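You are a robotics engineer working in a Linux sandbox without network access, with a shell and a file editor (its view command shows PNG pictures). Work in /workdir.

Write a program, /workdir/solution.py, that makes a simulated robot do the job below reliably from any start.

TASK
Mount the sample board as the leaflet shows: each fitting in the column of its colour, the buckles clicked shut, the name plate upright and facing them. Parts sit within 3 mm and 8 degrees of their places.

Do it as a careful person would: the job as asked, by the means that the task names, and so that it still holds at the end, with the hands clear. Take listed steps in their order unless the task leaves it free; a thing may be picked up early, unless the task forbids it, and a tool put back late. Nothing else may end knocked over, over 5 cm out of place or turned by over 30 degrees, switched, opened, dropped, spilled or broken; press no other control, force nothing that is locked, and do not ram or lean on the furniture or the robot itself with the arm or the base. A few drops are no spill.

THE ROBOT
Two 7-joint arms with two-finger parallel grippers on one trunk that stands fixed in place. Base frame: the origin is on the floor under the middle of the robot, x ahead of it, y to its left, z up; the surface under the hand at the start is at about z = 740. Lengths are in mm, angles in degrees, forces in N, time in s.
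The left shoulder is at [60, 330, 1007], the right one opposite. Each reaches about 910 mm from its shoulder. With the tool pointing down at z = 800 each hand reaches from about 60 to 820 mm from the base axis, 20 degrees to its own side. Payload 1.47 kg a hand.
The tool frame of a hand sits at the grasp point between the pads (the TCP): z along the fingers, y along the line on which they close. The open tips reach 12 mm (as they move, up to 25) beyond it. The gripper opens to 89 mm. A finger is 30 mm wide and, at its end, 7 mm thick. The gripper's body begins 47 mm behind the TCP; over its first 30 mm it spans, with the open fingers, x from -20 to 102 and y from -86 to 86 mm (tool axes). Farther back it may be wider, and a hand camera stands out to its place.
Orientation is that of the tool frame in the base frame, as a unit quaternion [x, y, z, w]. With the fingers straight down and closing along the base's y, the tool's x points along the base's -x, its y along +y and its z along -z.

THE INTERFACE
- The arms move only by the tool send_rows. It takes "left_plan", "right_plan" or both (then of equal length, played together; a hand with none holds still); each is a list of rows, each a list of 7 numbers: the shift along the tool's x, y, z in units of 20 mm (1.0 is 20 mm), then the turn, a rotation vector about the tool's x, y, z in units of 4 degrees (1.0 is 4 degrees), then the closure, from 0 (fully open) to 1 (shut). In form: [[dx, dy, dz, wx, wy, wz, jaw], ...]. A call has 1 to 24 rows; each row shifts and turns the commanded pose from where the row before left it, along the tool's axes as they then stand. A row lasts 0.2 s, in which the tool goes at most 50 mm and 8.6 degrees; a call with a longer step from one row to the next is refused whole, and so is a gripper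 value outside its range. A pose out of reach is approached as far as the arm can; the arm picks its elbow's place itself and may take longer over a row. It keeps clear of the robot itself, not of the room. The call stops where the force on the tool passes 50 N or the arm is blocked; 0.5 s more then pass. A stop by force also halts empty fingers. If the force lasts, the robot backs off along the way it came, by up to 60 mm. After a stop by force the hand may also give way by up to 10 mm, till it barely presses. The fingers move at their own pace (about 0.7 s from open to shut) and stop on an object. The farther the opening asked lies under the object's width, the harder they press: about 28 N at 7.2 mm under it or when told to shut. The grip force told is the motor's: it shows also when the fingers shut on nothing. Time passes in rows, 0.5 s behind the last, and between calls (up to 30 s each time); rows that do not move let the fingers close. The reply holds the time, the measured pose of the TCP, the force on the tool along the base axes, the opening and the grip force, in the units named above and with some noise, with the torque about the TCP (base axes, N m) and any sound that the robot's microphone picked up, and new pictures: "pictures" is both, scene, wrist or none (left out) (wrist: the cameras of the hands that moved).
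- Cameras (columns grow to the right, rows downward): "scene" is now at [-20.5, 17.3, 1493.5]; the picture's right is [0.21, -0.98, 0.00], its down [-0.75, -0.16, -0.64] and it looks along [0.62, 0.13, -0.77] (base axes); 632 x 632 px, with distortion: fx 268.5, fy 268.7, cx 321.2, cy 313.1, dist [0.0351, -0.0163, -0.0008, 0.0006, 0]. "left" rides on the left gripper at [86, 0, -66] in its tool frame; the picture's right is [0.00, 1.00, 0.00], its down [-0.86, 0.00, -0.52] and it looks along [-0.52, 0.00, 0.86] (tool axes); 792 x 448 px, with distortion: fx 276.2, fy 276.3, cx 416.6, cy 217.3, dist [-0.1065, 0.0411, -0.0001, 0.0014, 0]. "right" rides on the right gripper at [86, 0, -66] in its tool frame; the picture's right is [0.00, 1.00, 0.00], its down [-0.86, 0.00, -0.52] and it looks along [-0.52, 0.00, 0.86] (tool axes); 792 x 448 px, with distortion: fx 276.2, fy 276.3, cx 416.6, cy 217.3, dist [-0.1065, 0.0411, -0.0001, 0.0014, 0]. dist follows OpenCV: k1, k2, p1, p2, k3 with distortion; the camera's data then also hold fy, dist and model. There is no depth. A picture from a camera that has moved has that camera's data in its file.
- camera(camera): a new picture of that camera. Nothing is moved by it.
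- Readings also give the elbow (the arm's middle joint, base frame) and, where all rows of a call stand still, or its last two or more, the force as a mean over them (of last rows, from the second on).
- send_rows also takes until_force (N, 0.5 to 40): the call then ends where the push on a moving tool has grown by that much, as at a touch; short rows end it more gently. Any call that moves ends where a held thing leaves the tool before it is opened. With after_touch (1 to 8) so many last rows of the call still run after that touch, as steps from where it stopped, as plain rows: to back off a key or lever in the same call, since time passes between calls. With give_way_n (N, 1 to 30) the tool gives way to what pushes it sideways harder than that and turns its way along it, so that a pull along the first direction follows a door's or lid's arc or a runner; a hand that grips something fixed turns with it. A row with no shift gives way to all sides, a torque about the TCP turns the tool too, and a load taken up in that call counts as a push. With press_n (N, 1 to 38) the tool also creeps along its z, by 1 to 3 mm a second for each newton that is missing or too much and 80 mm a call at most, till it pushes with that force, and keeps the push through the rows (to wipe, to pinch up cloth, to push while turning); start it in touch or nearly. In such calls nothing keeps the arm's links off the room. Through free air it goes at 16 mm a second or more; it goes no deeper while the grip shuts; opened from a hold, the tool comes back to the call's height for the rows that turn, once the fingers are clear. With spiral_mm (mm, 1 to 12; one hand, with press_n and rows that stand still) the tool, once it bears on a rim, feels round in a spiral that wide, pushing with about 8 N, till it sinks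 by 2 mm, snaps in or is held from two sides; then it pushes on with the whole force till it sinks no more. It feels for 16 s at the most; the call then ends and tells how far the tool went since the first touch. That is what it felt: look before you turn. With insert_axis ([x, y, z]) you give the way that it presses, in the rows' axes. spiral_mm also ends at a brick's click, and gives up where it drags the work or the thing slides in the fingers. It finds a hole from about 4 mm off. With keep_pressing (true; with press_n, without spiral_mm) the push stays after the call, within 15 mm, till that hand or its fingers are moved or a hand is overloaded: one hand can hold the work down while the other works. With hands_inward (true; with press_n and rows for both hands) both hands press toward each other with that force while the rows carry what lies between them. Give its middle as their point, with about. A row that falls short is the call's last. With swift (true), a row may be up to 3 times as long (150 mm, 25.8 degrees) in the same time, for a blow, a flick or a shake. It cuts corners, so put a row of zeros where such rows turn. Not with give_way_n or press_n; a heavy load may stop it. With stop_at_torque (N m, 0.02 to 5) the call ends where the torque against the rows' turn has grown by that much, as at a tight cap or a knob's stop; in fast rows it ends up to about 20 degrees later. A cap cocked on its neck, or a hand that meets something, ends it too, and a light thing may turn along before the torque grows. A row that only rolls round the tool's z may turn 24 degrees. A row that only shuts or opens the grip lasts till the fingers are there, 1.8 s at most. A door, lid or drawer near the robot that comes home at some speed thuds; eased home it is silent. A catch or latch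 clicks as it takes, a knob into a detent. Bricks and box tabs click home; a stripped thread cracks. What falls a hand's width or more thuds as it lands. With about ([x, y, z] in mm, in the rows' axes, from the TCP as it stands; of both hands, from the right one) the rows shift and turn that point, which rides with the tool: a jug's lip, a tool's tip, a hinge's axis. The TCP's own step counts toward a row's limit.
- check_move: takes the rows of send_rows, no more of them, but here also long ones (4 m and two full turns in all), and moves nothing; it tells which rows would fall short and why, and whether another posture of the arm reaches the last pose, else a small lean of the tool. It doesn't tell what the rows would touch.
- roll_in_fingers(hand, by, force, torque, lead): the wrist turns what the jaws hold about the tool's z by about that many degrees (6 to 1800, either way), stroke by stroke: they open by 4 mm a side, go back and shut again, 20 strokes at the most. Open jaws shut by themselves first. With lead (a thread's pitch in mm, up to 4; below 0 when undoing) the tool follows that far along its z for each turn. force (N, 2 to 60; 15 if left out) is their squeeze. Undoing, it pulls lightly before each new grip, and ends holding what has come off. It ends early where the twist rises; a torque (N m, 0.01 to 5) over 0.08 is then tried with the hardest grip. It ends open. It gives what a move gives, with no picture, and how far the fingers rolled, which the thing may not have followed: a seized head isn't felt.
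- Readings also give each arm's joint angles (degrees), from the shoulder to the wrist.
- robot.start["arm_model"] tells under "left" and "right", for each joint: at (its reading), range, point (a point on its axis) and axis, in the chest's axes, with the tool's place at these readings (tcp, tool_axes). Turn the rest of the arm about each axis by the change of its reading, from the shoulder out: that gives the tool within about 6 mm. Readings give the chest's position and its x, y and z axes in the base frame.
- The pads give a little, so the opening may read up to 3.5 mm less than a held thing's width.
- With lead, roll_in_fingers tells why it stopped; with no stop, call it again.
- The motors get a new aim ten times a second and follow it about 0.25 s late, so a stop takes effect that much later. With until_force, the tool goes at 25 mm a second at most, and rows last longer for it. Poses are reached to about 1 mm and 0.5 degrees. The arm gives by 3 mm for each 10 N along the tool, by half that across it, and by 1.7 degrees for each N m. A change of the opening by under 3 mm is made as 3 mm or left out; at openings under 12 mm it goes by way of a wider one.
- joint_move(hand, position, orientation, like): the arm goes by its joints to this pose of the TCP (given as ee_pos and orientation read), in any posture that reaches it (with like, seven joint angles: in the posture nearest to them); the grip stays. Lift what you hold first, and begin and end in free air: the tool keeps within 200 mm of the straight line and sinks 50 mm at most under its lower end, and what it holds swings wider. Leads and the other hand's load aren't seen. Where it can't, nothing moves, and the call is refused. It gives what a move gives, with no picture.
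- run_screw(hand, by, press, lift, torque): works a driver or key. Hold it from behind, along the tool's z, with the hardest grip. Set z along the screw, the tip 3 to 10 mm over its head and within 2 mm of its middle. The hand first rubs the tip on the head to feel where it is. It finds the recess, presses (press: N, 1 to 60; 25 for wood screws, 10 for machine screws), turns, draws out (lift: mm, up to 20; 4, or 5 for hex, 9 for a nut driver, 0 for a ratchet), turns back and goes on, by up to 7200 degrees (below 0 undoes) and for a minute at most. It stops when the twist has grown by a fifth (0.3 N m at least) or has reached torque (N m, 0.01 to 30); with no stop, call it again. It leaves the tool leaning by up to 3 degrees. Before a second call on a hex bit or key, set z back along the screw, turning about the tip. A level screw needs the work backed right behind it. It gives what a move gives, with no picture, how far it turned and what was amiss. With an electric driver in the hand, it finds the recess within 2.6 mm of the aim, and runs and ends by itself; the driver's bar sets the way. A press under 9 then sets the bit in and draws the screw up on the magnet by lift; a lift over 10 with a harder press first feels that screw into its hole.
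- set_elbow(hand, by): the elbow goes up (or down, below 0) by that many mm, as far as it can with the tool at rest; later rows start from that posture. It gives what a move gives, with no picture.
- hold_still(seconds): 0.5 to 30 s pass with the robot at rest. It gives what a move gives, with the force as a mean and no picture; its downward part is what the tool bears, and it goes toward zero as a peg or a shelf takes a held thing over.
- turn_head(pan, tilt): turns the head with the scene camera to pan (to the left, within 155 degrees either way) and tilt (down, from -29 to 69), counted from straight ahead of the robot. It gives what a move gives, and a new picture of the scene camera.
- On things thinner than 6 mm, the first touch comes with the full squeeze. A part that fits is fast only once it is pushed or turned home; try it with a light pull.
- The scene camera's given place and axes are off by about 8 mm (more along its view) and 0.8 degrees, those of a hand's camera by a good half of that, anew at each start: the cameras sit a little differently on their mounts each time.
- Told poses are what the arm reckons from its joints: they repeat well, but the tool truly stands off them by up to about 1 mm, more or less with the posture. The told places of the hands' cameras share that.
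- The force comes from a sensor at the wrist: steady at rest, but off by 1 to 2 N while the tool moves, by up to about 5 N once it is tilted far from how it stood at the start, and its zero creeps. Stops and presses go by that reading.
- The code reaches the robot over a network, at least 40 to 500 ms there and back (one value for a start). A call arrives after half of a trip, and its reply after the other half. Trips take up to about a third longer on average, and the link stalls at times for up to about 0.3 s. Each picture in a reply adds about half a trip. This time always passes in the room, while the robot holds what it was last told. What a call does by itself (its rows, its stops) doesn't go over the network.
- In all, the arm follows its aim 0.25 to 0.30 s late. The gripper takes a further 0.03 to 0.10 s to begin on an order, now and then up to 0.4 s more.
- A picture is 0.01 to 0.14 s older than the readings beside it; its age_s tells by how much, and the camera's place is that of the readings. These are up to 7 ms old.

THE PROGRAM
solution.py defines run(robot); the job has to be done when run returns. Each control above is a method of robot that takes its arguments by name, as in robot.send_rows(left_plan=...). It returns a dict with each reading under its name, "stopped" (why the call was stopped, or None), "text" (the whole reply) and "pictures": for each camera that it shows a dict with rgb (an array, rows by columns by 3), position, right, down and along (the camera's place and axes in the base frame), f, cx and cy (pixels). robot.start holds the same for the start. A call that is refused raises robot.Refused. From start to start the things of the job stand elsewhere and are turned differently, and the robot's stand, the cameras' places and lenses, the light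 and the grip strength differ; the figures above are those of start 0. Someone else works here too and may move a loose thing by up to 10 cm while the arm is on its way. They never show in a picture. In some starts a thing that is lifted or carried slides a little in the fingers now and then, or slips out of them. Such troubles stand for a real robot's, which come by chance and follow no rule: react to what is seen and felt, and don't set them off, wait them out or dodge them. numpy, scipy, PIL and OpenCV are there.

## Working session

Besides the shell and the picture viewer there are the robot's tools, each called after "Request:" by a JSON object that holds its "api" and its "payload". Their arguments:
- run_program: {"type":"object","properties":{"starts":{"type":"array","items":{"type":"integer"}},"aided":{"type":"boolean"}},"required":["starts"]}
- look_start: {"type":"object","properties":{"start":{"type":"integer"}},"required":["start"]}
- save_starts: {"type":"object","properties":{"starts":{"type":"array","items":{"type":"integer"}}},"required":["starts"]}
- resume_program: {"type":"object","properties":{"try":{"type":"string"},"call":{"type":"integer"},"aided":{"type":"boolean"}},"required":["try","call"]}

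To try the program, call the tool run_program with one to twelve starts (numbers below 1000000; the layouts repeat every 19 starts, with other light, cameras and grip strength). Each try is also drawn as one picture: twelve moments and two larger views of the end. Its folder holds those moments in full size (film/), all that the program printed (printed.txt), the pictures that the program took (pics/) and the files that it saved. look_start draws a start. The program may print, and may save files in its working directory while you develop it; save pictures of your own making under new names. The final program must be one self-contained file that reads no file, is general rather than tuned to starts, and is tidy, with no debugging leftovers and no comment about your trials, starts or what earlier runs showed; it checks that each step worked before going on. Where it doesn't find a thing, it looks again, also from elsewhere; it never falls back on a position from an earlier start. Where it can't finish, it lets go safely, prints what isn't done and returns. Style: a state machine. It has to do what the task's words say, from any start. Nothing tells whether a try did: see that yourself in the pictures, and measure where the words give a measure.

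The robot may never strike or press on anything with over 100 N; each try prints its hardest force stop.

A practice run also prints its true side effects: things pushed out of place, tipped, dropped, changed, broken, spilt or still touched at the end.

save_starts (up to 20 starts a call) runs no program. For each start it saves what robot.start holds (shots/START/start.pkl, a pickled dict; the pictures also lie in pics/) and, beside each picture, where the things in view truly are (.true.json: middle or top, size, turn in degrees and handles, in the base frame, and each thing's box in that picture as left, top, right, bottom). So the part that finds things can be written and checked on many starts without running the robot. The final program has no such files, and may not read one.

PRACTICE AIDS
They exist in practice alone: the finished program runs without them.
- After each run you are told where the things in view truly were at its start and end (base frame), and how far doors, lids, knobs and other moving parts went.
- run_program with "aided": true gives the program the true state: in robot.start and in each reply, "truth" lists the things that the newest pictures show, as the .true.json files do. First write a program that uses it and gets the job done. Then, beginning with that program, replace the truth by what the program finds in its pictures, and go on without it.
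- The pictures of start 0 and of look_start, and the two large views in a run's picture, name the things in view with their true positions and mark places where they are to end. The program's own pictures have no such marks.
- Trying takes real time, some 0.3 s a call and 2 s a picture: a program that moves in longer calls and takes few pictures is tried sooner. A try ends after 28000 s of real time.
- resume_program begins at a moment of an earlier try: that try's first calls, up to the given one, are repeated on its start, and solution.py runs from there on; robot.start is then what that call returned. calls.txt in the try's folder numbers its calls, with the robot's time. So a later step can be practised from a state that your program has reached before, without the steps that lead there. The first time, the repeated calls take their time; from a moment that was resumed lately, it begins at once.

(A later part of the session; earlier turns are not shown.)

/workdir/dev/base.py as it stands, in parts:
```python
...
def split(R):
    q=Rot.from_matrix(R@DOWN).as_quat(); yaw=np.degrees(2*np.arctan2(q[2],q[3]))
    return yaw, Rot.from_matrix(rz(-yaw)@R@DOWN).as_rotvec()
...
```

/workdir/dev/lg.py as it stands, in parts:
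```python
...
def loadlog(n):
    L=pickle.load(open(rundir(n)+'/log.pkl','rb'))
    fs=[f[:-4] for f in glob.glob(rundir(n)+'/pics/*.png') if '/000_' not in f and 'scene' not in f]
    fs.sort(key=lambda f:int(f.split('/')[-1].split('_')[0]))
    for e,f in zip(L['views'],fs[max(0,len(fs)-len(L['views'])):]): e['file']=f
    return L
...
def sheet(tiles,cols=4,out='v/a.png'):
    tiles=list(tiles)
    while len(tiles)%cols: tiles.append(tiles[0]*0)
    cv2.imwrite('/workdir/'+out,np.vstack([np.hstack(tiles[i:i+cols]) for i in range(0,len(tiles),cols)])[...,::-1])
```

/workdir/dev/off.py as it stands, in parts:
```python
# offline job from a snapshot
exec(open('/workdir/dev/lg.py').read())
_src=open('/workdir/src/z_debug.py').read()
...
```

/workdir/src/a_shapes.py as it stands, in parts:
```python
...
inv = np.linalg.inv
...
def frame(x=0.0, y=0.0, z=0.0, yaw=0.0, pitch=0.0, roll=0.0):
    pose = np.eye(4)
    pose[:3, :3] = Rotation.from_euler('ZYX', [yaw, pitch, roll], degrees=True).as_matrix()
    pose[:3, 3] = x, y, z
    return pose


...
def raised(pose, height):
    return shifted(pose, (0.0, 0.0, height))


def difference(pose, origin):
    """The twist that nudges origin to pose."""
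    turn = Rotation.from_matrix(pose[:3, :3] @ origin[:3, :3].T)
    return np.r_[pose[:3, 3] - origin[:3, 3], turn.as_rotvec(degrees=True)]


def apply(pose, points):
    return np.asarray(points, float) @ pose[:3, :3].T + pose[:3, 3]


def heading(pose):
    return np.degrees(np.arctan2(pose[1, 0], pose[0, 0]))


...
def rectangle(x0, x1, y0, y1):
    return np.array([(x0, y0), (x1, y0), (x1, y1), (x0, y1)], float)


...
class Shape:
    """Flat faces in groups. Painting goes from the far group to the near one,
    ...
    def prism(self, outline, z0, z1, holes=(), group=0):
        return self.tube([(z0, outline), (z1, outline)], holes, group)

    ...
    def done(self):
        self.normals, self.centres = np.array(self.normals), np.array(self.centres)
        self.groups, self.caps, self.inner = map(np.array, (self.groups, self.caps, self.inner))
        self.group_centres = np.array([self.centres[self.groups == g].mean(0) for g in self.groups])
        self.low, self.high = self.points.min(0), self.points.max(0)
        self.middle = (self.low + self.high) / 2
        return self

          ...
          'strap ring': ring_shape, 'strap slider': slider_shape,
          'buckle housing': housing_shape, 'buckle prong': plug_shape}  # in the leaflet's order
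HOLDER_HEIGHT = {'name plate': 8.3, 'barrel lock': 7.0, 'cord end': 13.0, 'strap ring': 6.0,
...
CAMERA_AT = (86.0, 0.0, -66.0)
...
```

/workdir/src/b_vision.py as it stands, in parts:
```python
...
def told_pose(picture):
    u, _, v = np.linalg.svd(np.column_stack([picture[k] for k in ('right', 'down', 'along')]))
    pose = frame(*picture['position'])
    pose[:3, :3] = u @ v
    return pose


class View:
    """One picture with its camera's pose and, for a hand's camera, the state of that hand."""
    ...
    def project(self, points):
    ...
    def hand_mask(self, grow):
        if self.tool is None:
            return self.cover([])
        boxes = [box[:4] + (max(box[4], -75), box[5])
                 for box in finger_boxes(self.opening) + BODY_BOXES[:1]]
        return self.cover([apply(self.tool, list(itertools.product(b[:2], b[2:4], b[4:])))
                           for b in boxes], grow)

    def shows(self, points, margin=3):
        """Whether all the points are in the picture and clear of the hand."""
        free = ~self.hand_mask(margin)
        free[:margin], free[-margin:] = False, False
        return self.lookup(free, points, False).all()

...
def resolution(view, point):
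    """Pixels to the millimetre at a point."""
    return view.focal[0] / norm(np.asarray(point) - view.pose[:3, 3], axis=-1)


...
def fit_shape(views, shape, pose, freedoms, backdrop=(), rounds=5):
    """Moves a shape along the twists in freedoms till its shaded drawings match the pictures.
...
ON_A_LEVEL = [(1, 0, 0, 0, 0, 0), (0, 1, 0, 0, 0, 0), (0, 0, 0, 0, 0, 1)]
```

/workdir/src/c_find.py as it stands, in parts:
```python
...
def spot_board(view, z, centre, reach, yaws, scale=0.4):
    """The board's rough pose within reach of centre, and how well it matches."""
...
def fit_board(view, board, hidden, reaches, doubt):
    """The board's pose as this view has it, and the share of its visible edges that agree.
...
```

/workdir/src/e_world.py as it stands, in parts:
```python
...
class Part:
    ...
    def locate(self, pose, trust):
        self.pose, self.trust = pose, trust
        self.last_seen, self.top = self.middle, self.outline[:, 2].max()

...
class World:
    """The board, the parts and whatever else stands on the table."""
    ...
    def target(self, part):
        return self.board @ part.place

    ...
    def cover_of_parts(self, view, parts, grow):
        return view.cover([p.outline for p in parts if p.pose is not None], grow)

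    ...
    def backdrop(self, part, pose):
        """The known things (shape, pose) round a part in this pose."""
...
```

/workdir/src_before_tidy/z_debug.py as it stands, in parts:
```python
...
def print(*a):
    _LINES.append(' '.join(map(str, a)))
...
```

```bash
cd /workdir && cat > dev/endcheck.py <<'E'
exec(open('/workdir/dev/lg.py').read())
def note(*a): pass
tiles=[]
for d in sorted(glob.glob(f'/workdir/runs/{sys.argv[1]}_start*')):
    fs=[f[:-4] for f in glob.glob(d+'/pics/*.png') if 'scene' not in f]
    fs.sort(key=lambda f:int(f.split('/')[-1].split('_')[0]))
    out={}; best=None
    for f in fs[-2:]:
        p=json.load(open(f+'.json')); p['rgb']=cv2.imread(f+'.png')[...,::-1]
        cam=told_pose(p); mount=np.eye(4); mount[:3,:3]=np.array([[0,1,0],[-.857,0,-.515],[-.515,0,.857]]).T; mount[:3,3]=CAMERA_AT
        v=View(p,cam,cam@inv(mount))
        rough,s=spot_board(v,756,(510,20),200,range(-6,7,2),0.7)
        W=World(); W.board=rough
        for q in W.parts: q.locate(W.target(q),1)
        hid=v.hand_mask(25)|W.cover_of_parts(v,W.parts,6)
        b,sh=fit_board(v,rough,hid,(14,10,7,4,2.5,1.5),(15,1.0))
        W.board=frame(*b[:2,3],756,heading(b)); v.pose=W.board@inv(b)@v.pose
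        for q in W.parts: q.locate(W.target(q),1)
        for q in W.parts:
            if q.kind=='buckle prong':
                back=Shape().prism(rectangle(-26,-2,-q.shape.high[1]+1,q.shape.high[1]-1),0,12,[rectangle(-21,-9.3,5-q.shape.high[1],q.shape.high[1]-5)]).prism(rectangle(-17,-13.3,5-q.shape.high[1],q.shape.high[1]-5),3,9).done()
                if v.shows(apply(q.pose,back.points)):
                    P,sc=fit_shape([v],back,raised(q.pose,-.6),ON_A_LEVEL,W.backdrop(q,q.pose),7)
                    m=difference(P,q.pose); r=resolution(v,q.middle)
                    if r*sc>out.get(q.colour,(0,))[0]: out[q.colour]=(r*sc,m[0],m[1],m[5],sc)
        x,y=np.meshgrid(np.arange(140,-135,-.8),np.arange(155,-155,-.8),indexing='ij')
        px=v.project(apply(W.board,np.dstack([x,y,x*0+10]))).astype(np.float32)
        im=cv2.remap(v.rgb,px,None,cv2.INTER_LINEAR); w=cv2.remap((~v.hand_mask(3)).astype('f'),px,None,cv2.INTER_LINEAR)*resolution(v,apply(W.board,np.dstack([x,y,x*0])))
        if best is None: best=[im,w]
        else: best[0][w>best[1]]=im[w>best[1]]
    t=np.ascontiguousarray(np.clip(best[0],0,255).astype('u1')); cv2.putText(t,d[-3:],(2,14),0,.5,(255,255,0),2); tiles.append(t)
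    print(d[-3:],{k:tuple(np.round(x[1:],1).tolist()) for k,x in out.items()})
sheet(tiles,4)
E
python dev/endcheck.py 036
```

```text
390 {'white': (-0.6, -0.4, -0.2, 0.9), 'purple': (-1.0, 0.6, -0.6, 0.9), 'orange': (-2.0, -0.1, 1.5, 0.9)}
391 {'white': (-0.9, 0.2, -0.1, 0.9), 'purple': (-1.7, 0.1, 0.3, 0.9), 'orange': (-2.0, 0.3, 0.2, 0.9)}
392 {'white': (0.5, 1.4, -0.1, 0.9), 'purple': (-2.2, 7.5, 2.2, 0.7), 'orange': (-2.0, 4.1, 2.7, 0.8)}
393 {'white': (-1.3, -0.2, 0.2, 0.9), 'purple': (-1.1, 0.5, -0.0, 0.9), 'orange': (-1.7, 0.7, 0.2, 0.9)}
394 {'white': (-0.9, 0.4, -0.3, 0.9), 'purple': (-1.3, 0.4, -0.4, 0.9), 'orange': (-2.0, 0.8, 0.8, 0.9)}
395 {'white': (-1.1, -0.5, -0.7, 0.9), 'purple': (-0.9, 0.3, 0.9, 0.9), 'orange': (-1.3, 0.2, -0.4, 0.9)}
396 {'white': (-1.2, -0.0, 0.1, 0.9), 'purple': (-1.1, 0.6, -0.0, 0.9), 'orange': (-0.8, 0.7, 0.8, 0.9)}
397 {'white': (-1.2, -0.5, -0.6, 0.9), 'purple': (-1.2, -0.2, -0.3, 0.9), 'orange': (-1.1, 0.4, 0.9, 0.9)}
398 {'white': (-0.9, -0.2, -0.2, 1.0), 'purple': (-1.3, -0.4, -0.0, 0.9), 'orange': (-1.8, 0.5, -0.2, 0.9)}
399 {'white': (-1.1, 0.4, -0.2, 0.9), 'purple': (-1.9, -0.7, -0.3, 0.9), 'orange': (-1.2, 1.2, 0.0, 0.9)}
400 {'white': (-1.2, -0.1, 0.0, 1.0), 'purple': (-0.8, 1.2, -0.2, 0.9), 'orange': (-1.4, 0.4, 0.6, 0.9)}
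401 {'white': (-1.1, 0.2, -0.3, 1.0), 'purple': (-1.4, -0.3, 0.3, 0.9), 'orange': (-1.4, -0.5, 1.2, 0.9)}
```

View /workdir/v/a.png

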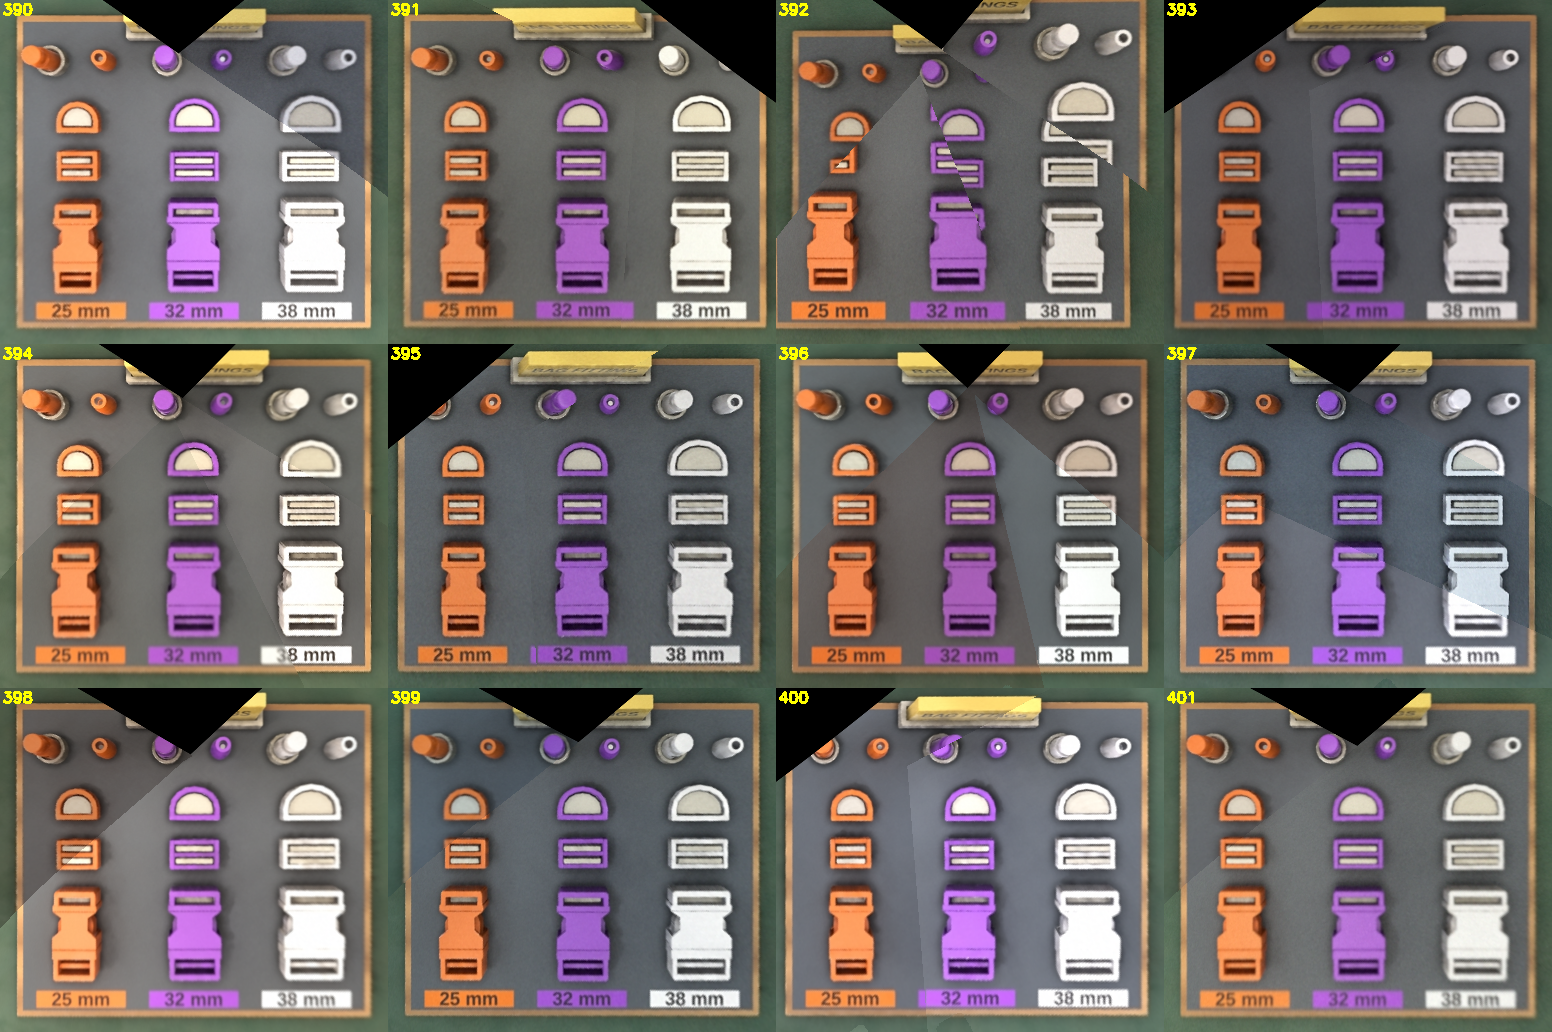

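```bash
cd /workdir && cat > /tmp/t.py <<'E'
import pickle,glob,numpy as np
for f in sorted(glob.glob('/workdir/runs/*/log.pkl')):
    try: L=pickle.load(open(f,'rb'))
    except Exception as e: continue
    vs=[e for e in L['views'] if e.get('truth') and e.get('state')=='inspect']
    for e in vs[-2:]:
        T={t['name']:t for t in e['truth']}
        for c in ('white','purple','orange'):
            a,b=T.get(c+' buckle prong'),T.get(c+' buckle housing')
            if a and b: print(f.split('/')[-2],c,a['centre'],b['centre'],np.round(np.subtract(a['centre'],b['centre']),1),a.get('yaw'))
E
python /tmp/t.py | tail -20; ls start0/pics; python - <<'E'
import json,glob
for f in glob.glob('/workdir/shots/*/pics/*.true.json')[:400]:
    T=json.load(open(f))
    T=T if isinstance(T,list) else T.get('things',T)
    for t in T:
        if 'prong' in t['name']: print(f,t); raise SystemExit
E
ls runs/036_start390/pics | tail -5
```

```text
000_left.json
000_left.png
000_right.json
000_right.png
000_scene.json
000_scene.png
/workdir/shots/201/pics/000_scene.true.json {'name': 'orange buckle prong', 'centre': [546.0, -171.0, 746.0], 'size': [35.0, 12.0, 52.0], 'yaw': -78.0, 'tilt': 90, 'foot_top_z': [740.0, 752.0], 'box': [426, 293, 439, 308]}
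525_right.png
530_right.json
530_right.png
534_left.json
534_left.pngTraceback (most recent call last):
  File "/tmp/t.py", line 5, in <module>
    vs=[e for e in L['views'] if e.get('truth') and e.get('state')=='inspect']
                   ~^^^^^^^^^
TypeError: list indices must be integers or slices, not str
```

```bash
cd /workdir && cp solution.py final_solution.py && tail -12 runs/036_start390/calls.txt; tail -12 runs/036_start392/calls.txt; ls runs/036_start392/pics | sort -n | tail -4; cat > solution.py <<'E'
import numpy as np
from scipy.spatial.transform import Rotation
def run(robot):
    R = robot.start
    hand = min(('left', 'right'), key=lambda h: R[h + '_ee_pos'][2])
    seen = {}
    for shift in ((0, 0, 0), (-45, 0, -25), (-45, 0, 0), (-40, -40, 0), (0, -45, 0), (0, -45, 0)):
        local = Rotation.from_quat(R[hand + '_orientation']).inv().apply(shift) / 40
        R = robot.send_rows(**{hand + '_plan': [[*local, 0, 0, 0, 0]] * 2}, pictures='wrist')
        seen.update({t['name']: t for t in R.get('truth') or [] if 'buckle' in t['name']})
    for n, t in sorted(seen.items()):
        print(n, t['centre'], t.get('yaw'))
E
```

```text
474 752.8 s send_rows
475 753.6 s send_rows
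476 754.4 s send_rows
477 755.7 s send_rows
478 759.3 s joint_move
479 760.3 s send_rows
480 761.1 s send_rows
481 765.7 s joint_move
482 769.5 s joint_move
483 770.5 s send_rows
484 771.3 s send_rows
485 776.0 s joint_move
497 801.2 s send_rows
498 802.0 s send_rows
499 802.9 s send_rows
500 804.3 s send_rows
501 805.6 s joint_move
502 806.7 s send_rows
503 807.5 s send_rows
504 812.2 s joint_move
505 816.1 s joint_move
506 817.1 s send_rows
507 818.0 s send_rows
508 822.5 s joint_move
553_right.json
553_right.png
557_left.json
557_left.png
```

Request:
{"api": "resume_program", "payload": {"try": "036_start390", "call": 483, "aided": true}}

```text
start 390: the program ran to its end; ended at 777 s after 6 calls; force stops 0; side effects: none; picture: runs/037_start390/film.png
truly, at the start (base frame, mm): orange buckle housing middle [580.0, 312.0, 746.0], turned -134.0 degrees; orange strap slider middle [566.0, 239.0, 744.0], turned -53.0 degrees; orange strap ring middle [719.0, 512.0, 744.0], turned 49.0 degrees; orange barrel lock middle [349.0, 56.0, 755.0], turned -125.0 degrees; orange cord end middle [721.0, -25.0, 749.0], turned -102.0 degrees; purple buckle housing middle [524.0, -226.0, 746.0], turned -113.0 degrees; purple strap slider middle [691.0, 369.0, 744.0], turned 37.0 degrees; purple strap ring middle [704.0, 268.0, 744.0], turned -48.0 degrees; purple barrel lock middle [622.0, -254.0, 755.0], turned -86.0 degrees; purple cord end middle [349.0, -65.0, 749.0], turned -8.0 degrees; white buckle housing middle [419.0, 338.0, 746.0], turned -99.0 degrees; white strap slider middle [380.0, -314.0, 744.0], turned -91.0 degrees; white strap ring middle [587.0, 418.0, 744.0], turned -3.0 degrees; white barrel lock middle [499.0, -436.0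, 755.0], turned 143.0 degrees; white cord end middle [728.0, 213.0, 749.0], turned 100.0 degrees; name plate middle [816.0, -277.0, 756.0], turned 22.0 degrees
truly, at the end (base frame, mm): orange buckle housing middle [492.0, 115.0, 762.0], turned -90.0 degrees; orange strap slider middle [544.0, 115.0, 760.0], turned -90.0 degrees; orange strap ring middle [584.0, 115.0, 760.0], turned -90.0 degrees; orange barrel lock middle [630.0, 138.0, 771.0], turned -91.0 degrees; orange cord end middle [630.0, 93.0, 765.0], turned -73.0 degrees; purple buckle housing middle [493.0, 21.0, 762.0], turned -90.0 degrees; purple strap slider middle [544.0, 20.0, 760.0], turned -90.0 degrees; purple strap ring middle [586.0, 20.0, 760.0], turned -90.0 degrees; white buckle housing middle [494.0, -75.0, 762.0], turned -90.0 degrees; white strap slider middle [544.0, -74.0, 760.0], turned 90.0 degrees; white strap ring middle [587.0, -75.0, 760.0], turned -90.0 degrees; white barrel lock middle [630.0, -52.0, 771.0], turned -91.0 degrees; white cord end middle [631.0, -97.0, 765.0], turned 86.0 degrees; orange buckle prong middle [470.0, 114.0, 762.0], turned -90.0 degrees; purple buckle prong middle [471.0, 21.0, 762.0], turned -90.0 degrees; white buckle prong middle [472.0, -75.0, 762.0], turned -90.0 degrees
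orange buckle housing [492.0, 115.0, 762.0] -90.0
purple buckle housing [493.0, 21.0, 762.0] -90.0
white buckle housing [494.0, -75.0, 762.0] -90.0
```

Request:
{"api": "resume_program", "payload": {"try": "036_start392", "call": 506, "aided": true}}

```text
start 392: the program ran to its end; ended at 824 s after 6 calls; force stops 0; side effects: none; picture: runs/038_start392/film.png
truly, at the start (base frame, mm): orange buckle housing middle [522.0, 378.0, 746.0], turned -85.0 degrees; orange strap slider middle [511.0, 547.0, 744.0], turned -168.0 degrees; orange strap ring middle [506.0, 440.0, 744.0], turned 31.0 degrees; orange barrel lock middle [618.0, -80.0, 755.0], turned -25.0 degrees; orange cord end middle [350.0, -150.0, 749.0], turned -96.0 degrees; purple buckle housing middle [460.0, -137.0, 746.0], turned -110.0 degrees; purple strap slider middle [338.0, 551.0, 744.0], turned 173.0 degrees; purple strap ring middle [479.0, 281.0, 744.0], turned -60.0 degrees; purple barrel lock middle [487.0, -277.0, 755.0], turned -24.0 degrees; purple cord end middle [613.0, -285.0, 749.0], turned 65.0 degrees; white buckle housing middle [301.0, 398.0, 746.0], turned -104.0 degrees; white strap slider middle [532.0, -420.0, 744.0], turned -126.0 degrees; white strap ring middle [632.0, 468.0, 744.0], turned -139.0 degrees; white barrel lock middle [295.0, -238.0, 755.0], turned -56.0 degrees; white cord end middle [408.0, 333.0, 749.0], turned 132.0 degrees; name plate middle [586.0, -180.0, 756.0], turned -70.0 degrees
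truly, at the end (base frame, mm): orange buckle housing middle [393.0, 166.0, 762.0], turned -90.0 degrees; orange strap slider middle [444.0, 165.0, 760.0], turned 90.0 degrees; orange strap ring middle [485.0, 165.0, 760.0], turned -91.0 degrees; purple buckle housing middle [393.0, 70.0, 762.0], turned -90.0 degrees; purple strap slider middle [444.0, 70.0, 760.0], turned 90.0 degrees; purple strap ring middle [486.0, 70.0, 760.0], turned -90.0 degrees; white buckle housing middle [393.0, -25.0, 762.0], turned -90.0 degrees; white strap slider middle [445.0, -24.0, 760.0], turned -90.0 degrees; orange buckle prong middle [371.0, 166.0, 762.0], turned -90.0 degrees; purple buckle prong middle [371.0, 70.0, 762.0], turned -90.0 degrees; white buckle prong middle [371.0, -25.0, 762.0], turned -90.0 degrees; sample board middle [438.0, 70.0, 755.0], turned -90.0 degrees
orange buckle housing [393.0, 166.0, 762.0] -90.0
purple buckle housing [393.0, 70.0, 762.0] -90.0
white buckle housing [393.0, -25.0, 762.0] -90.0
```

```bash
cd /workdir && cp final_solution.py solution.py && md5sum solution.py && python - <<'E'
import cv2
a=cv2.imread('/workdir/runs/037_start390/film.png')[615:985,640:1280]
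cv2.imwrite('/workdir/v/a.png',cv2.resize(a,None,fx=2,fy=2,interpolation=cv2.INTER_CUBIC))
E
```

```text
c6552c48b52ff14b056409fb844fdd39  solution.py
```

View /workdir/v/a.png

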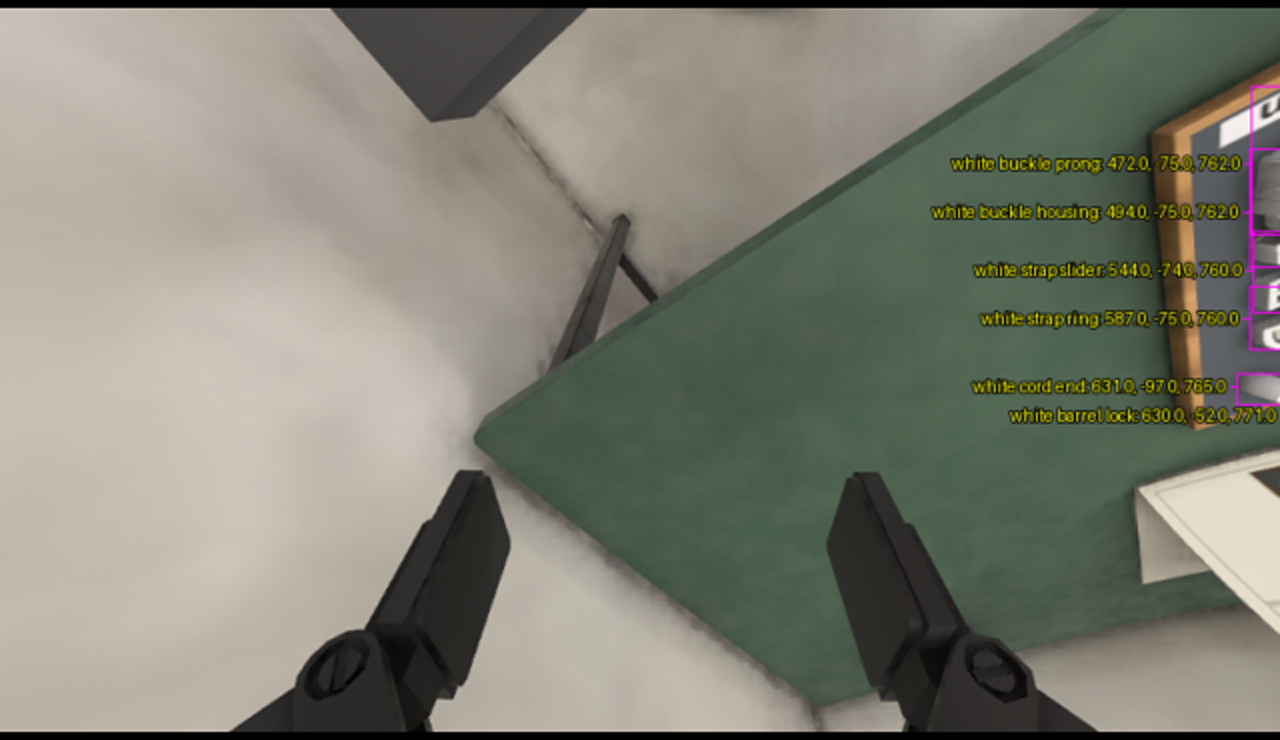

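Request:
{"api": "run_program", "payload": {"starts": [19003,38004,57005,76006,95007,114008,133009,152013,171015,209000]}}

```text
start 19003: the program ran to its end; ended at 974 s after 510 calls; force stops 0; side effects: none; picture: runs/039_start19003/film.png
truly, at the start (base frame, mm): orange buckle housing middle [594.0, 296.0, 746.0], turned -117.0 degrees; orange strap slider middle [514.0, 393.0, 744.0], turned 155.0 degrees; orange strap ring middle [553.0, 235.0, 744.0], turned -101.0 degrees; orange barrel lock middle [384.0, -487.0, 755.0], turned -22.0 degrees; orange cord end middle [788.0, -341.0, 749.0], turned -52.0 degrees; purple buckle housing middle [576.0, -188.0, 746.0], turned -84.0 degrees; purple strap slider middle [431.0, 510.0, 744.0], turned 88.0 degrees; purple strap ring middle [712.0, 409.0, 744.0], turned 103.0 degrees; purple barrel lock middle [637.0, -448.0, 755.0], turned -127.0 degrees; purple cord end middle [375.0, -87.0, 749.0], turned -165.0 degrees; white buckle housing middle [412.0, 363.0, 746.0], turned -106.0 degrees; white strap slider middle [399.0, -362.0, 744.0], turned 83.0 degrees; white strap ring middle [360.0, 104.0, 744.0], turned 87.0 degrees; white barrel lock middle [492.0, -373.0, 755.0], turned 45.0 degrees; white cord end middle [717.0, 342.0, 749.0], turned -79.0 degrees; name plate middle [625.0, -277.0, 756.0], turned 42.0 degrees
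truly, at the end (base frame, mm): orange buckle housing middle [493.0, 115.0, 762.0], turned -90.0 degrees; orange strap slider middle [545.0, 115.0, 760.0], turned 90.0 degrees; orange strap ring middle [585.0, 115.0, 760.0], turned -90.0 degrees; orange barrel lock middle [629.0, 137.0, 771.0], turned 89.0 degrees; orange cord end middle [630.0, 93.0, 765.0], turned -23.0 degrees; purple buckle housing middle [493.0, 21.0, 762.0], turned -90.0 degrees; purple strap slider middle [544.0, 20.0, 760.0], turned -90.0 degrees; purple strap ring middle [585.0, 20.0, 760.0], turned -90.0 degrees; purple barrel lock middle [629.0, 42.0, 771.0], turned -88.0 degrees; purple cord end middle [631.0, -2.0, 765.0], turned -149.0 degrees; white buckle housing middle [494.0, -75.0, 762.0], turned -90.0 degrees; white strap slider middle [544.0, -75.0, 760.0], turned -90.0 degrees; white strap ring middle [587.0, -75.0, 760.0], turned -90.0 degrees; white barrel lock middle [630.0, -53.0, 771.0], turned 87.0 degrees; white cord end middle [630.0, -97.0, 765.0], turned -108.0 degrees; name plate middle [658.0, 20.0, 773.0], turned -90.0 degrees
The board is mounted.

start 38004: the program ran to its end; ended at 818 s after 494 calls; force stops 0; side effects: none; picture: runs/039_start38004/film.png
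truly, at the start (base frame, mm): orange buckle housing middle [515.0, 293.0, 746.0], turned -82.0 degrees; orange strap slider middle [625.0, 302.0, 744.0], turned -142.0 degrees; orange strap ring middle [559.0, 229.0, 744.0], turned 37.0 degrees; orange barrel lock middle [726.0, -313.0, 755.0], turned -117.0 degrees; orange cord end middle [535.0, -444.0, 749.0], turned -137.0 degrees; purple buckle housing middle [580.0, -304.0, 746.0], turned -90.0 degrees; purple strap slider middle [442.0, 118.0, 744.0], turned -107.0 degrees; purple strap ring middle [629.0, 148.0, 744.0], turned 134.0 degrees; purple barrel lock middle [457.0, -280.0, 755.0], turned -128.0 degrees; purple cord end middle [372.0, -190.0, 749.0], turned -95.0 degrees; white buckle housing middle [400.0, 336.0, 746.0], turned -105.0 degrees; white strap slider middle [414.0, -477.0, 744.0], turned -13.0 degrees; white strap ring middle [571.0, 121.0, 744.0], turned 80.0 degrees; white barrel lock middle [363.0, -240.0, 755.0], turned -65.0 degrees; white cord end middle [679.0, 358.0, 749.0], turned -173.0 degrees; name plate middle [690.0, -550.0, 756.0], turned 28.0 degrees
truly, at the end (base frame, mm): orange buckle housing middle [493.0, 15.0, 762.0], turned -90.0 degrees; orange strap slider middle [544.0, 15.0, 760.0], turned 91.0 degrees; orange strap ring middle [584.0, 15.0, 760.0], turned -90.0 degrees; orange barrel lock middle [630.0, 38.0, 771.0], turned -93.0 degrees; orange cord end middle [630.0, -6.0, 765.0], turned -91.0 degrees; purple buckle housing middle [493.0, -80.0, 762.0], turned -90.0 degrees; purple strap slider middle [544.0, -79.0, 760.0], turned -90.0 degrees; purple strap ring middle [585.0, -80.0, 760.0], turned -90.0 degrees; purple barrel lock middle [630.0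, -57.0, 771.0], turned -90.0 degrees; purple cord end middle [630.0, -101.0, 765.0], turned -94.0 degrees; white buckle housing middle [493.0, -175.0, 762.0], turned -90.0 degrees; white strap slider middle [544.0, -174.0, 760.0], turned 90.0 degrees; white strap ring middle [586.0, -174.0, 760.0], turned -90.0 degrees; white barrel lock middle [630.0, -152.0, 771.0], turned 90.0 degrees; white cord end middle [630.0, -196.0, 765.0], turned -97.0 degrees; name plate middle [658.0, -80.0, 773.0], turned -90.0 degrees
The board is mounted.

start 57005: the program ran to its end; ended at 853 s after 488 calls; force stops 0; side effects: none; picture: runs/039_start57005/film.png
truly, at the start (base frame, mm): orange buckle housing middle [499.0, 286.0, 746.0], turned -74.0 degrees; orange strap slider middle [713.0, 331.0, 744.0], turned -107.0 degrees; orange strap ring middle [468.0, 147.0, 744.0], turned 91.0 degrees; orange barrel lock middle [568.0, -382.0, 755.0], turned 63.0 degrees; orange cord end middle [302.0, -314.0, 749.0], turned -136.0 degrees; purple buckle housing middle [564.0, -278.0, 746.0], turned -68.0 degrees; purple strap slider middle [336.0, 260.0, 744.0], turned -174.0 degrees; purple strap ring middle [313.0, 212.0, 744.0], turned 8.0 degrees; purple barrel lock middle [353.0, -394.0, 755.0], turned -9.0 degrees; purple cord end middle [488.0, -375.0, 749.0], turned -8.0 degrees; white buckle housing middle [387.0, 327.0, 746.0], turned -99.0 degrees; white strap slider middle [517.0, -517.0, 744.0], turned -142.0 degrees; white strap ring middle [527.0, 223.0, 744.0], turned 155.0 degrees; white barrel lock middle [476.0, -331.0, 755.0], turned -123.0 degrees; white cord end middle [407.0, 259.0, 749.0], turned 32.0 degrees; name plate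 middle [645.0, -423.0, 756.0], turned 120.0 degrees
truly, at the end (base frame, mm): orange buckle housing middle [443.0, 15.0, 762.0], turned -90.0 degrees; orange strap slider middle [494.0, 14.0, 760.0], turned 90.0 degrees; orange strap ring middle [535.0, 15.0, 760.0], turned -90.0 degrees; orange barrel lock middle [580.0, 38.0, 771.0], turned 91.0 degrees; orange cord end middle [580.0, -7.0, 765.0], turned -106.0 degrees; purple buckle housing middle [443.0, -79.0, 762.0], turned -90.0 degrees; purple strap slider middle [493.0, -80.0, 760.0], turned 90.0 degrees; purple strap ring middle [536.0, -80.0, 760.0], turned -90.0 degrees; purple barrel lock middle [581.0, -58.0, 771.0], turned 89.0 degrees; purple cord end middle [580.0, -102.0, 765.0], turned 23.0 degrees; white buckle housing middle [443.0, -175.0, 762.0], turned -90.0 degrees; white strap slider middle [494.0, -174.0, 760.0], turned -90.0 degrees; white strap ring middle [536.0, -175.0, 760.0], turned -90.0 degrees; white barrel lock middle [579.0, -153.0, 771.0], turned -88.0 degrees; white cord end middle [580.0, -197.0, 765.0], turned 93.0 degrees; name plate middle [608.0, -79.0, 773.0], turned -90.0 degrees
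The board is mounted.

start 76006: the program ran to its end; ended at 850 s after 499 calls; force stops 0; side effects: none; picture: runs/039_start76006/film.png
truly, at the start (base frame, mm): orange buckle housing middle [502.0, 478.0, 746.0], turned -87.0 degrees; orange strap slider middle [503.0, 307.0, 744.0], turned 22.0 degrees; orange strap ring middle [288.0, 600.0, 744.0], turned -122.0 degrees; orange barrel lock middle [288.0, -68.0, 755.0], turned -169.0 degrees; orange cord end middle [626.0, 24.0, 749.0], turned 55.0 degrees; purple buckle housing middle [487.0, -74.0, 746.0], turned -94.0 degrees; purple strap slider middle [656.0, 422.0, 744.0], turned -158.0 degrees; purple strap ring middle [416.0, 579.0, 744.0], turned -155.0 degrees; purple barrel lock middle [522.0, -142.0, 755.0], turned 97.0 degrees; purple cord end middle [255.0, 18.0, 749.0], turned -52.0 degrees; white buckle housing middle [312.0, 414.0, 746.0], turned -140.0 degrees; white strap slider middle [302.0, -251.0, 744.0], turned 107.0 degrees; white strap ring middle [492.0, 370.0, 744.0], turned -125.0 degrees; white barrel lock middle [362.0, -245.0, 755.0], turned -25.0 degrees; white cord end middle [450.0, 434.0, 749.0], turned 92.0 degrees; name plate middle [445.0, -170.0, 756.0], turned 80.0 degrees
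truly, at the end (base frame, mm): orange buckle housing middle [393.0, 215.0, 762.0], turned -90.0 degrees; orange strap slider middle [445.0, 215.0, 760.0], turned -90.0 degrees; orange strap ring middle [485.0, 215.0, 760.0], turned -90.0 degrees; orange barrel lock middle [530.0, 237.0, 771.0], turned 90.0 degrees; orange cord end middle [530.0, 193.0, 765.0], turned 70.0 degrees; purple buckle housing middle [393.0, 120.0, 762.0], turned -90.0 degrees; purple strap slider middle [444.0, 120.0, 760.0], turned 91.0 degrees; purple strap ring middle [485.0, 120.0, 760.0], turned -90.0 degrees; purple barrel lock middle [530.0, 142.0, 771.0], turned 89.0 degrees; purple cord end middle [529.0, 98.0, 765.0], turned -37.0 degrees; white buckle housing middle [393.0, 25.0, 762.0], turned -90.0 degrees; white strap slider middle [444.0, 25.0, 760.0], turned -90.0 degrees; white strap ring middle [487.0, 25.0, 760.0], turned -90.0 degrees; white barrel lock middle [530.0, 47.0, 771.0], turned 91.0 degrees; white cord end middle [530.0, 3.0, 765.0], turned 48.0 degrees; name plate middle [558.0, 120.0, 773.0], turned -90.0 degrees
The orange barrel lock slipped out of the fingers.
The purple cord end slipped out of the fingers.
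The board is mounted.

start 95007: the program ran to its end; ended at 966 s after 517 calls; force stops 0; side effects: none; picture: runs/039_start95007/film.png
truly, at the start (base frame, mm): orange buckle housing middle [549.0, 459.0, 746.0], turned -76.0 degrees; orange strap slider middle [592.0, 383.0, 744.0], turned -84.0 degrees; orange strap ring middle [641.0, 388.0, 744.0], turned -15.0 degrees; orange barrel lock middle [349.0, -9.0, 755.0], turned 34.0 degrees; orange cord end middle [668.0, -152.0, 749.0], turned 139.0 degrees; purple buckle housing middle [605.0, -123.0, 746.0], turned -65.0 degrees; purple strap slider middle [692.0, 317.0, 744.0], turned -81.0 degrees; purple strap ring middle [617.0, 321.0, 744.0], turned 30.0 degrees; purple barrel lock middle [363.0, -364.0, 755.0], turned 32.0 degrees; purple cord end middle [460.0, -79.0, 749.0], turned -156.0 degrees; white buckle housing middle [414.0, 434.0, 746.0], turned -79.0 degrees; white strap slider middle [391.0, -284.0, 744.0], turned -85.0 degrees; white strap ring middle [620.0, 528.0, 744.0], turned 172.0 degrees; white barrel lock middle [604.0, -331.0, 755.0], turned -149.0 degrees; white cord end middle [452.0, 516.0, 749.0], turned -98.0 degrees; name plate middle [558.0, -191.0, 756.0], turned 19.0 degrees
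truly, at the end (base frame, mm): orange buckle housing middle [493.0, 216.0, 762.0], turned -90.0 degrees; orange strap slider middle [544.0, 215.0, 760.0], turned 90.0 degrees; orange strap ring middle [585.0, 215.0, 760.0], turned -90.0 degrees; orange barrel lock middle [630.0, 237.0, 771.0], turned -90.0 degrees; orange cord end middle [630.0, 193.0, 765.0], turned 170.0 degrees; purple buckle housing middle [493.0, 120.0, 762.0], turned -90.0 degrees; purple strap slider middle [544.0, 121.0, 760.0], turned -90.0 degrees; purple strap ring middle [585.0, 120.0, 760.0], turned -90.0 degrees; purple barrel lock middle [630.0, 143.0, 771.0], turned 91.0 degrees; purple cord end middle [630.0, 98.0, 765.0], turned -141.0 degrees; white buckle housing middle [494.0, 26.0, 762.0], turned -90.0 degrees; white strap slider middle [545.0, 26.0, 760.0], turned 90.0 degrees; white strap ring middle [587.0, 25.0, 760.0], turned -90.0 degrees; white barrel lock middle [630.0, 48.0, 771.0], turned -89.0 degrees; white cord end middle [630.0, 3.0, 765.0], turned -143.0 degrees; name plate middle [658.0, 121.0, 773.0], turned -90.0 degrees
The board is mounted.

start 114008: the program ran to its end; ended at 836 s after 474 calls; force stops 0; side effects: none; picture: runs/039_start114008/film.png
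truly, at the start (base frame, mm): orange buckle housing middle [284.0, 395.0, 746.0], turned -100.0 degrees; orange strap slider middle [551.0, 508.0, 744.0], turned 176.0 degrees; orange strap ring middle [460.0, 282.0, 744.0], turned -21.0 degrees; orange barrel lock middle [644.0, -85.0, 755.0], turned 8.0 degrees; orange cord end middle [275.0, 33.0, 749.0], turned 156.0 degrees; purple buckle housing middle [462.0, -182.0, 746.0], turned -87.0 degrees; purple strap slider middle [268.0, 259.0, 744.0], turned 84.0 degrees; purple strap ring middle [465.0, 385.0, 744.0], turned -13.0 degrees; purple barrel lock middle [259.0, -50.0, 755.0], turned 98.0 degrees; purple cord end middle [272.0, -198.0, 749.0], turned 131.0 degrees; white buckle housing middle [286.0, 463.0, 746.0], turned -111.0 degrees; white strap slider middle [325.0, -341.0, 744.0], turned 108.0 degrees; white strap ring middle [599.0, 315.0, 744.0], turned 89.0 degrees; white barrel lock middle [276.0, -361.0, 755.0], turned -15.0 degrees; white cord end middle [353.0, 412.0, 749.0], turned -147.0 degrees; name plate middle [580.0, -185.0, 756.0], turned -64.0 degrees
truly, at the end (base frame, mm): orange buckle housing middle [393.0, 165.0, 762.0], turned -90.0 degrees; orange strap slider middle [444.0, 165.0, 760.0], turned 90.0 degrees; orange strap ring middle [484.0, 165.0, 760.0], turned -90.0 degrees; orange barrel lock middle [529.0, 187.0, 771.0], turned 87.0 degrees; orange cord end middle [530.0, 143.0, 765.0], turned 141.0 degrees; purple buckle housing middle [393.0, 70.0, 762.0], turned -90.0 degrees; purple strap slider middle [444.0, 70.0, 760.0], turned 90.0 degrees; purple strap ring middle [486.0, 70.0, 760.0], turned -90.0 degrees; purple barrel lock middle [531.0, 92.0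, 771.0], turned 89.0 degrees; purple cord end middle [530.0, 48.0, 765.0], turned 131.0 degrees; white buckle housing middle [393.0, -25.0, 762.0], turned -90.0 degrees; white strap slider middle [444.0, -25.0, 760.0], turned -90.0 degrees; white strap ring middle [487.0, -25.0, 760.0], turned -90.0 degrees; white barrel lock middle [530.0, -3.0, 771.0], turned 92.0 degrees; white cord end middle [530.0, -47.0, 765.0], turned 169.0 degrees; name plate middle [558.0, 70.0, 773.0], turned -90.0 degrees
The board is mounted.

start 133009: the program ran to its end; ended at 810 s after 493 calls; force stops 0; side effects: none; picture: runs/039_start133009/film.png
truly, at the start (base frame, mm): orange buckle housing middle [501.0, 436.0, 746.0], turned -81.0 degrees; orange strap slider middle [541.0, 374.0, 744.0], turned 80.0 degrees; orange strap ring middle [344.0, 527.0, 744.0], turned -101.0 degrees; orange barrel lock middle [366.0, -376.0, 755.0], turned -84.0 degrees; orange cord end middle [371.0, -226.0, 749.0], turned -28.0 degrees; purple buckle housing middle [548.0, -230.0, 746.0], turned -129.0 degrees; purple strap slider middle [473.0, 376.0, 744.0], turned -3.0 degrees; purple strap ring middle [527.0, 249.0, 744.0], turned 116.0 degrees; purple barrel lock middle [603.0, -344.0, 755.0], turned -127.0 degrees; purple cord end middle [351.0, -177.0, 749.0], turned 177.0 degrees; white buckle housing middle [372.0, 371.0, 746.0], turned -124.0 degrees; white strap slider middle [425.0, -478.0, 744.0], turned -45.0 degrees; white strap ring middle [534.0, 306.0, 744.0], turned 176.0 degrees; white barrel lock middle [502.0, -360.0, 755.0], turned -89.0 degrees; white cord end middle [305.0, 290.0, 749.0], turned 114.0 degrees; name plate middle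 [443.0, -176.0, 756.0], turned 165.0 degrees
truly, at the end (base frame, mm): orange buckle housing middle [443.0, 115.0, 762.0], turned -90.0 degrees; orange strap slider middle [493.0, 115.0, 760.0], turned -90.0 degrees; orange strap ring middle [534.0, 115.0, 760.0], turned -90.0 degrees; orange barrel lock middle [580.0, 137.0, 771.0], turned 91.0 degrees; orange cord end middle [580.0, 93.0, 765.0], turned -13.0 degrees; purple buckle housing middle [443.0, 20.0, 762.0], turned -90.0 degrees; purple strap slider middle [494.0, 20.0, 760.0], turned -90.0 degrees; purple strap ring middle [536.0, 20.0, 760.0], turned -90.0 degrees; purple barrel lock middle [580.0, 43.0, 771.0], turned -90.0 degrees; purple cord end middle [580.0, -1.0, 765.0], turned 177.0 degrees; white buckle housing middle [443.0, -75.0, 762.0], turned -90.0 degrees; white strap slider middle [494.0, -74.0, 760.0], turned 90.0 degrees; white strap ring middle [536.0, -74.0, 760.0], turned -90.0 degrees; white barrel lock middle [580.0, -52.0, 771.0], turned 88.0 degrees; white cord end middle [580.0, -97.0, 765.0], turned 85.0 degrees; name plate middle [608.0, 21.0, 773.0], turned -89.0 degrees
The white strap slider slipped out of the fingers.
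The board is mounted.

start 152013: the program ran to its end; ended at 925 s after 559 calls; force stops 0; side effects: none; picture: runs/039_start152013/film.png
truly, at the start (base frame, mm): orange buckle housing middle [613.0, 249.0, 746.0], turned -116.0 degrees; orange strap slider middle [577.0, 335.0, 744.0], turned 52.0 degrees; orange strap ring middle [629.0, 322.0, 744.0], turned -110.0 degrees; orange barrel lock middle [636.0, -379.0, 755.0], turned 175.0 degrees; orange cord end middle [726.0, -356.0, 749.0], turned -129.0 degrees; purple buckle housing middle [712.0, -282.0, 746.0], turned -104.0 degrees; purple strap slider middle [787.0, 168.0, 744.0], turned 138.0 degrees; purple strap ring middle [749.0, 350.0, 744.0], turned -21.0 degrees; purple barrel lock middle [677.0, -433.0, 755.0], turned 126.0 degrees; purple cord end middle [576.0, -494.0, 749.0], turned -115.0 degrees; white buckle housing middle [465.0, 245.0, 746.0], turned -119.0 degrees; white strap slider middle [476.0, -545.0, 744.0], turned -74.0 degrees; white strap ring middle [687.0, 145.0, 744.0], turned 100.0 degrees; white barrel lock middle [638.0, -278.0, 755.0], turned -9.0 degrees; white cord end middle [550.0, 235.0, 749.0], turned 1.0 degrees; name plate middle [723.0, -593.0, 756.0], turned -93.0 degrees
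truly, at the end (base frame, mm): orange buckle housing middle [543.0, 15.0, 762.0], turned -90.0 degrees; orange strap slider middle [595.0, 15.0, 760.0], turned -90.0 degrees; orange strap ring middle [634.0, 15.0, 760.0], turned -91.0 degrees; orange barrel lock middle [679.0, 37.0, 771.0], turned 85.0 degrees; purple buckle housing middle [543.0, -81.0, 762.0], turned -90.0 degrees; purple strap slider middle [595.0, -80.0, 760.0], turned 90.0 degrees; purple strap ring middle [636.0, -80.0, 760.0], turned -90.0 degrees; purple barrel lock middle [680.0, -57.0, 771.0], turned -88.0 degrees; purple cord end middle [680.0, -101.0, 765.0], turned -71.0 degrees; white buckle housing middle [543.0, -175.0, 762.0], turned -90.0 degrees; white strap slider middle [594.0, -174.0, 760.0], turned 90.0 degrees; white strap ring middle [636.0, -174.0, 760.0], turned -91.0 degrees; white barrel lock middle [680.0, -152.0, 771.0], turned 90.0 degrees; white cord end middle [680.0, -196.0, 765.0], turned 61.0 degrees; name plate middle [708.0, -80.0, 773.0], turned -90.0 degrees; orange buckle prong middle [521.0, 15.0, 762.0], turned -90.0 degrees
The board is mounted.

start 171015: the program ran to its end; ended at 1190 s after 532 calls; force stops 0; side effects: none; picture: runs/039_start171015/film.png
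truly, at the start (base frame, mm): orange buckle housing middle [531.0, 335.0, 746.0], turned -114.0 degrees; orange strap slider middle [622.0, 298.0, 744.0], turned -85.0 degrees; orange strap ring middle [605.0, 168.0, 744.0], turned 47.0 degrees; orange barrel lock middle [439.0, -315.0, 755.0], turned -165.0 degrees; orange cord end middle [423.0, -225.0, 749.0], turned -85.0 degrees; purple buckle housing middle [724.0, -226.0, 746.0], turned -90.0 degrees; purple strap slider middle [671.0, 223.0, 744.0], turned 118.0 degrees; purple strap ring middle [680.0, 292.0, 744.0], turned 127.0 degrees; purple barrel lock middle [493.0, -495.0, 755.0], turned 170.0 degrees; purple cord end middle [616.0, -254.0, 749.0], turned -163.0 degrees; white buckle housing middle [452.0, 250.0, 746.0], turned -93.0 degrees; white strap slider middle [507.0, -314.0, 744.0], turned -54.0 degrees; white strap ring middle [814.0, 416.0, 744.0], turned -160.0 degrees; white barrel lock middle [636.0, -497.0, 755.0], turned -113.0 degrees; white cord end middle [769.0, 130.0, 749.0], turned -127.0 degrees; name plate middle [832.0, -318.0, 756.0], turned -174.0 degrees
truly, at the end (base frame, mm): orange buckle housing middle [531.0, 335.0, 746.0], turned -114.0 degrees; orange strap slider middle [622.0, 298.0, 744.0], turned -85.0 degrees; orange strap ring middle [605.0, 168.0, 744.0], turned 47.0 degrees; orange barrel lock middle [681.0, 87.0, 771.0], turned 92.0 degrees; purple buckle housing middle [724.0, -226.0, 746.0], turned -90.0 degrees; purple strap slider middle [671.0, 223.0, 744.0], turned 118.0 degrees; purple strap ring middle [680.0, 292.0, 744.0], turned 127.0 degrees; purple barrel lock middle [680.0, -7.0, 771.0], turned -89.0 degrees; purple cord end middle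 [680.0, -51.0, 765.0], turned -147.0 degrees; white buckle housing middle [452.0, 250.0, 746.0], turned -93.0 degrees; white strap slider middle [507.0, -314.0, 744.0], turned -54.0 degrees; white strap ring middle [798.0, 197.0, 744.0], turned -92.0 degrees; white barrel lock middle [680.0, -102.0, 771.0], turned 88.0 degrees; white cord end middle [680.0, -146.0, 765.0], turned -42.0 degrees; name plate middle [708.0, -30.0, 773.0], turned -90.0 degrees; orange buckle prong middle [668.0, -433.0, 746.0], turned -94.0 degrees
The white strap ring slipped out of the fingers.
Not mounted: white strap ring, purple strap ring, orange strap ring, white strap slider, purple strap slider, orange strap slider, white buckle housing, purple buckle housing, orange buckle housing, white buckle prong, purple buckle prong, orange buckle prong

start 209000: the program ran to its end; ended at 1040 s after 566 calls; force stops 0; side effects: none; picture: runs/039_start209000/film.png
truly, at the start (base frame, mm): orange buckle housing middle [477.0, 431.0, 746.0], turned -107.0 degrees; orange strap slider middle [426.0, 332.0, 744.0], turned 161.0 degrees; orange strap ring middle [668.0, 524.0, 744.0], turned -119.0 degrees; orange barrel lock middle [507.0, -223.0, 755.0], turned -119.0 degrees; orange cord end middle [534.0, -317.0, 749.0], turned -10.0 degrees; purple buckle housing middle [579.0, -135.0, 746.0], turned -106.0 degrees; purple strap slider middle [737.0, 325.0, 744.0], turned 31.0 degrees; purple strap ring middle [595.0, 542.0, 744.0], turned 32.0 degrees; purple barrel lock middle [416.0, 3.0, 755.0], turned -158.0 degrees; purple cord end middle [553.0, -282.0, 749.0], turned 176.0 degrees; white buckle housing middle [528.0, 351.0, 746.0], turned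 -81.0 degrees; white strap slider middle [597.0, -217.0, 744.0], turned -152.0 degrees; white strap ring middle [463.0, 551.0, 744.0], turned -149.0 degrees; white barrel lock middle [762.0, -338.0, 755.0], turned 156.0 degrees; white cord end middle [596.0, 271.0, 749.0], turned -1.0 degrees; name plate middle [736.0, -223.0, 756.0], turned 167.0 degrees
truly, at the end (base frame, mm): orange buckle housing middle [543.0, 165.0, 762.0], turned -90.0 degrees; orange strap slider middle [594.0, 165.0, 760.0], turned 90.0 degrees; orange strap ring middle [634.0, 165.0, 760.0], turned -90.0 degrees; orange barrel lock middle [680.0, 187.0, 771.0], turned -89.0 degrees; orange cord end middle [680.0, 143.0, 765.0], turned 7.0 degrees; purple buckle housing middle [543.0, 70.0, 762.0], turned -90.0 degrees; purple strap slider middle [594.0, 70.0, 760.0], turned -89.0 degrees; purple strap ring middle [636.0, 70.0, 760.0], turned -90.0 degrees; purple barrel lock middle [681.0, 92.0, 771.0], turned 90.0 degrees; purple cord end middle [680.0, 48.0, 765.0], turned -145.0 degrees; white buckle housing middle [544.0, -25.0, 762.0], turned -90.0 degrees; white strap slider middle [595.0, -25.0, 760.0], turned -90.0 degrees; white strap ring middle [637.0, -25.0, 760.0], turned -90.0 degrees; white barrel lock middle [680.0, -2.0, 771.0], turned -91.0 degrees; white cord end middle [680.0, -46.0, 765.0], turned 59.0 degrees; name plate middle [708.0, 70.0, 773.0], turned -90.0 degrees
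The purple cord end slipped out of the fingers.
The orange cord end slipped out of the fingers.
The board is mounted.
```

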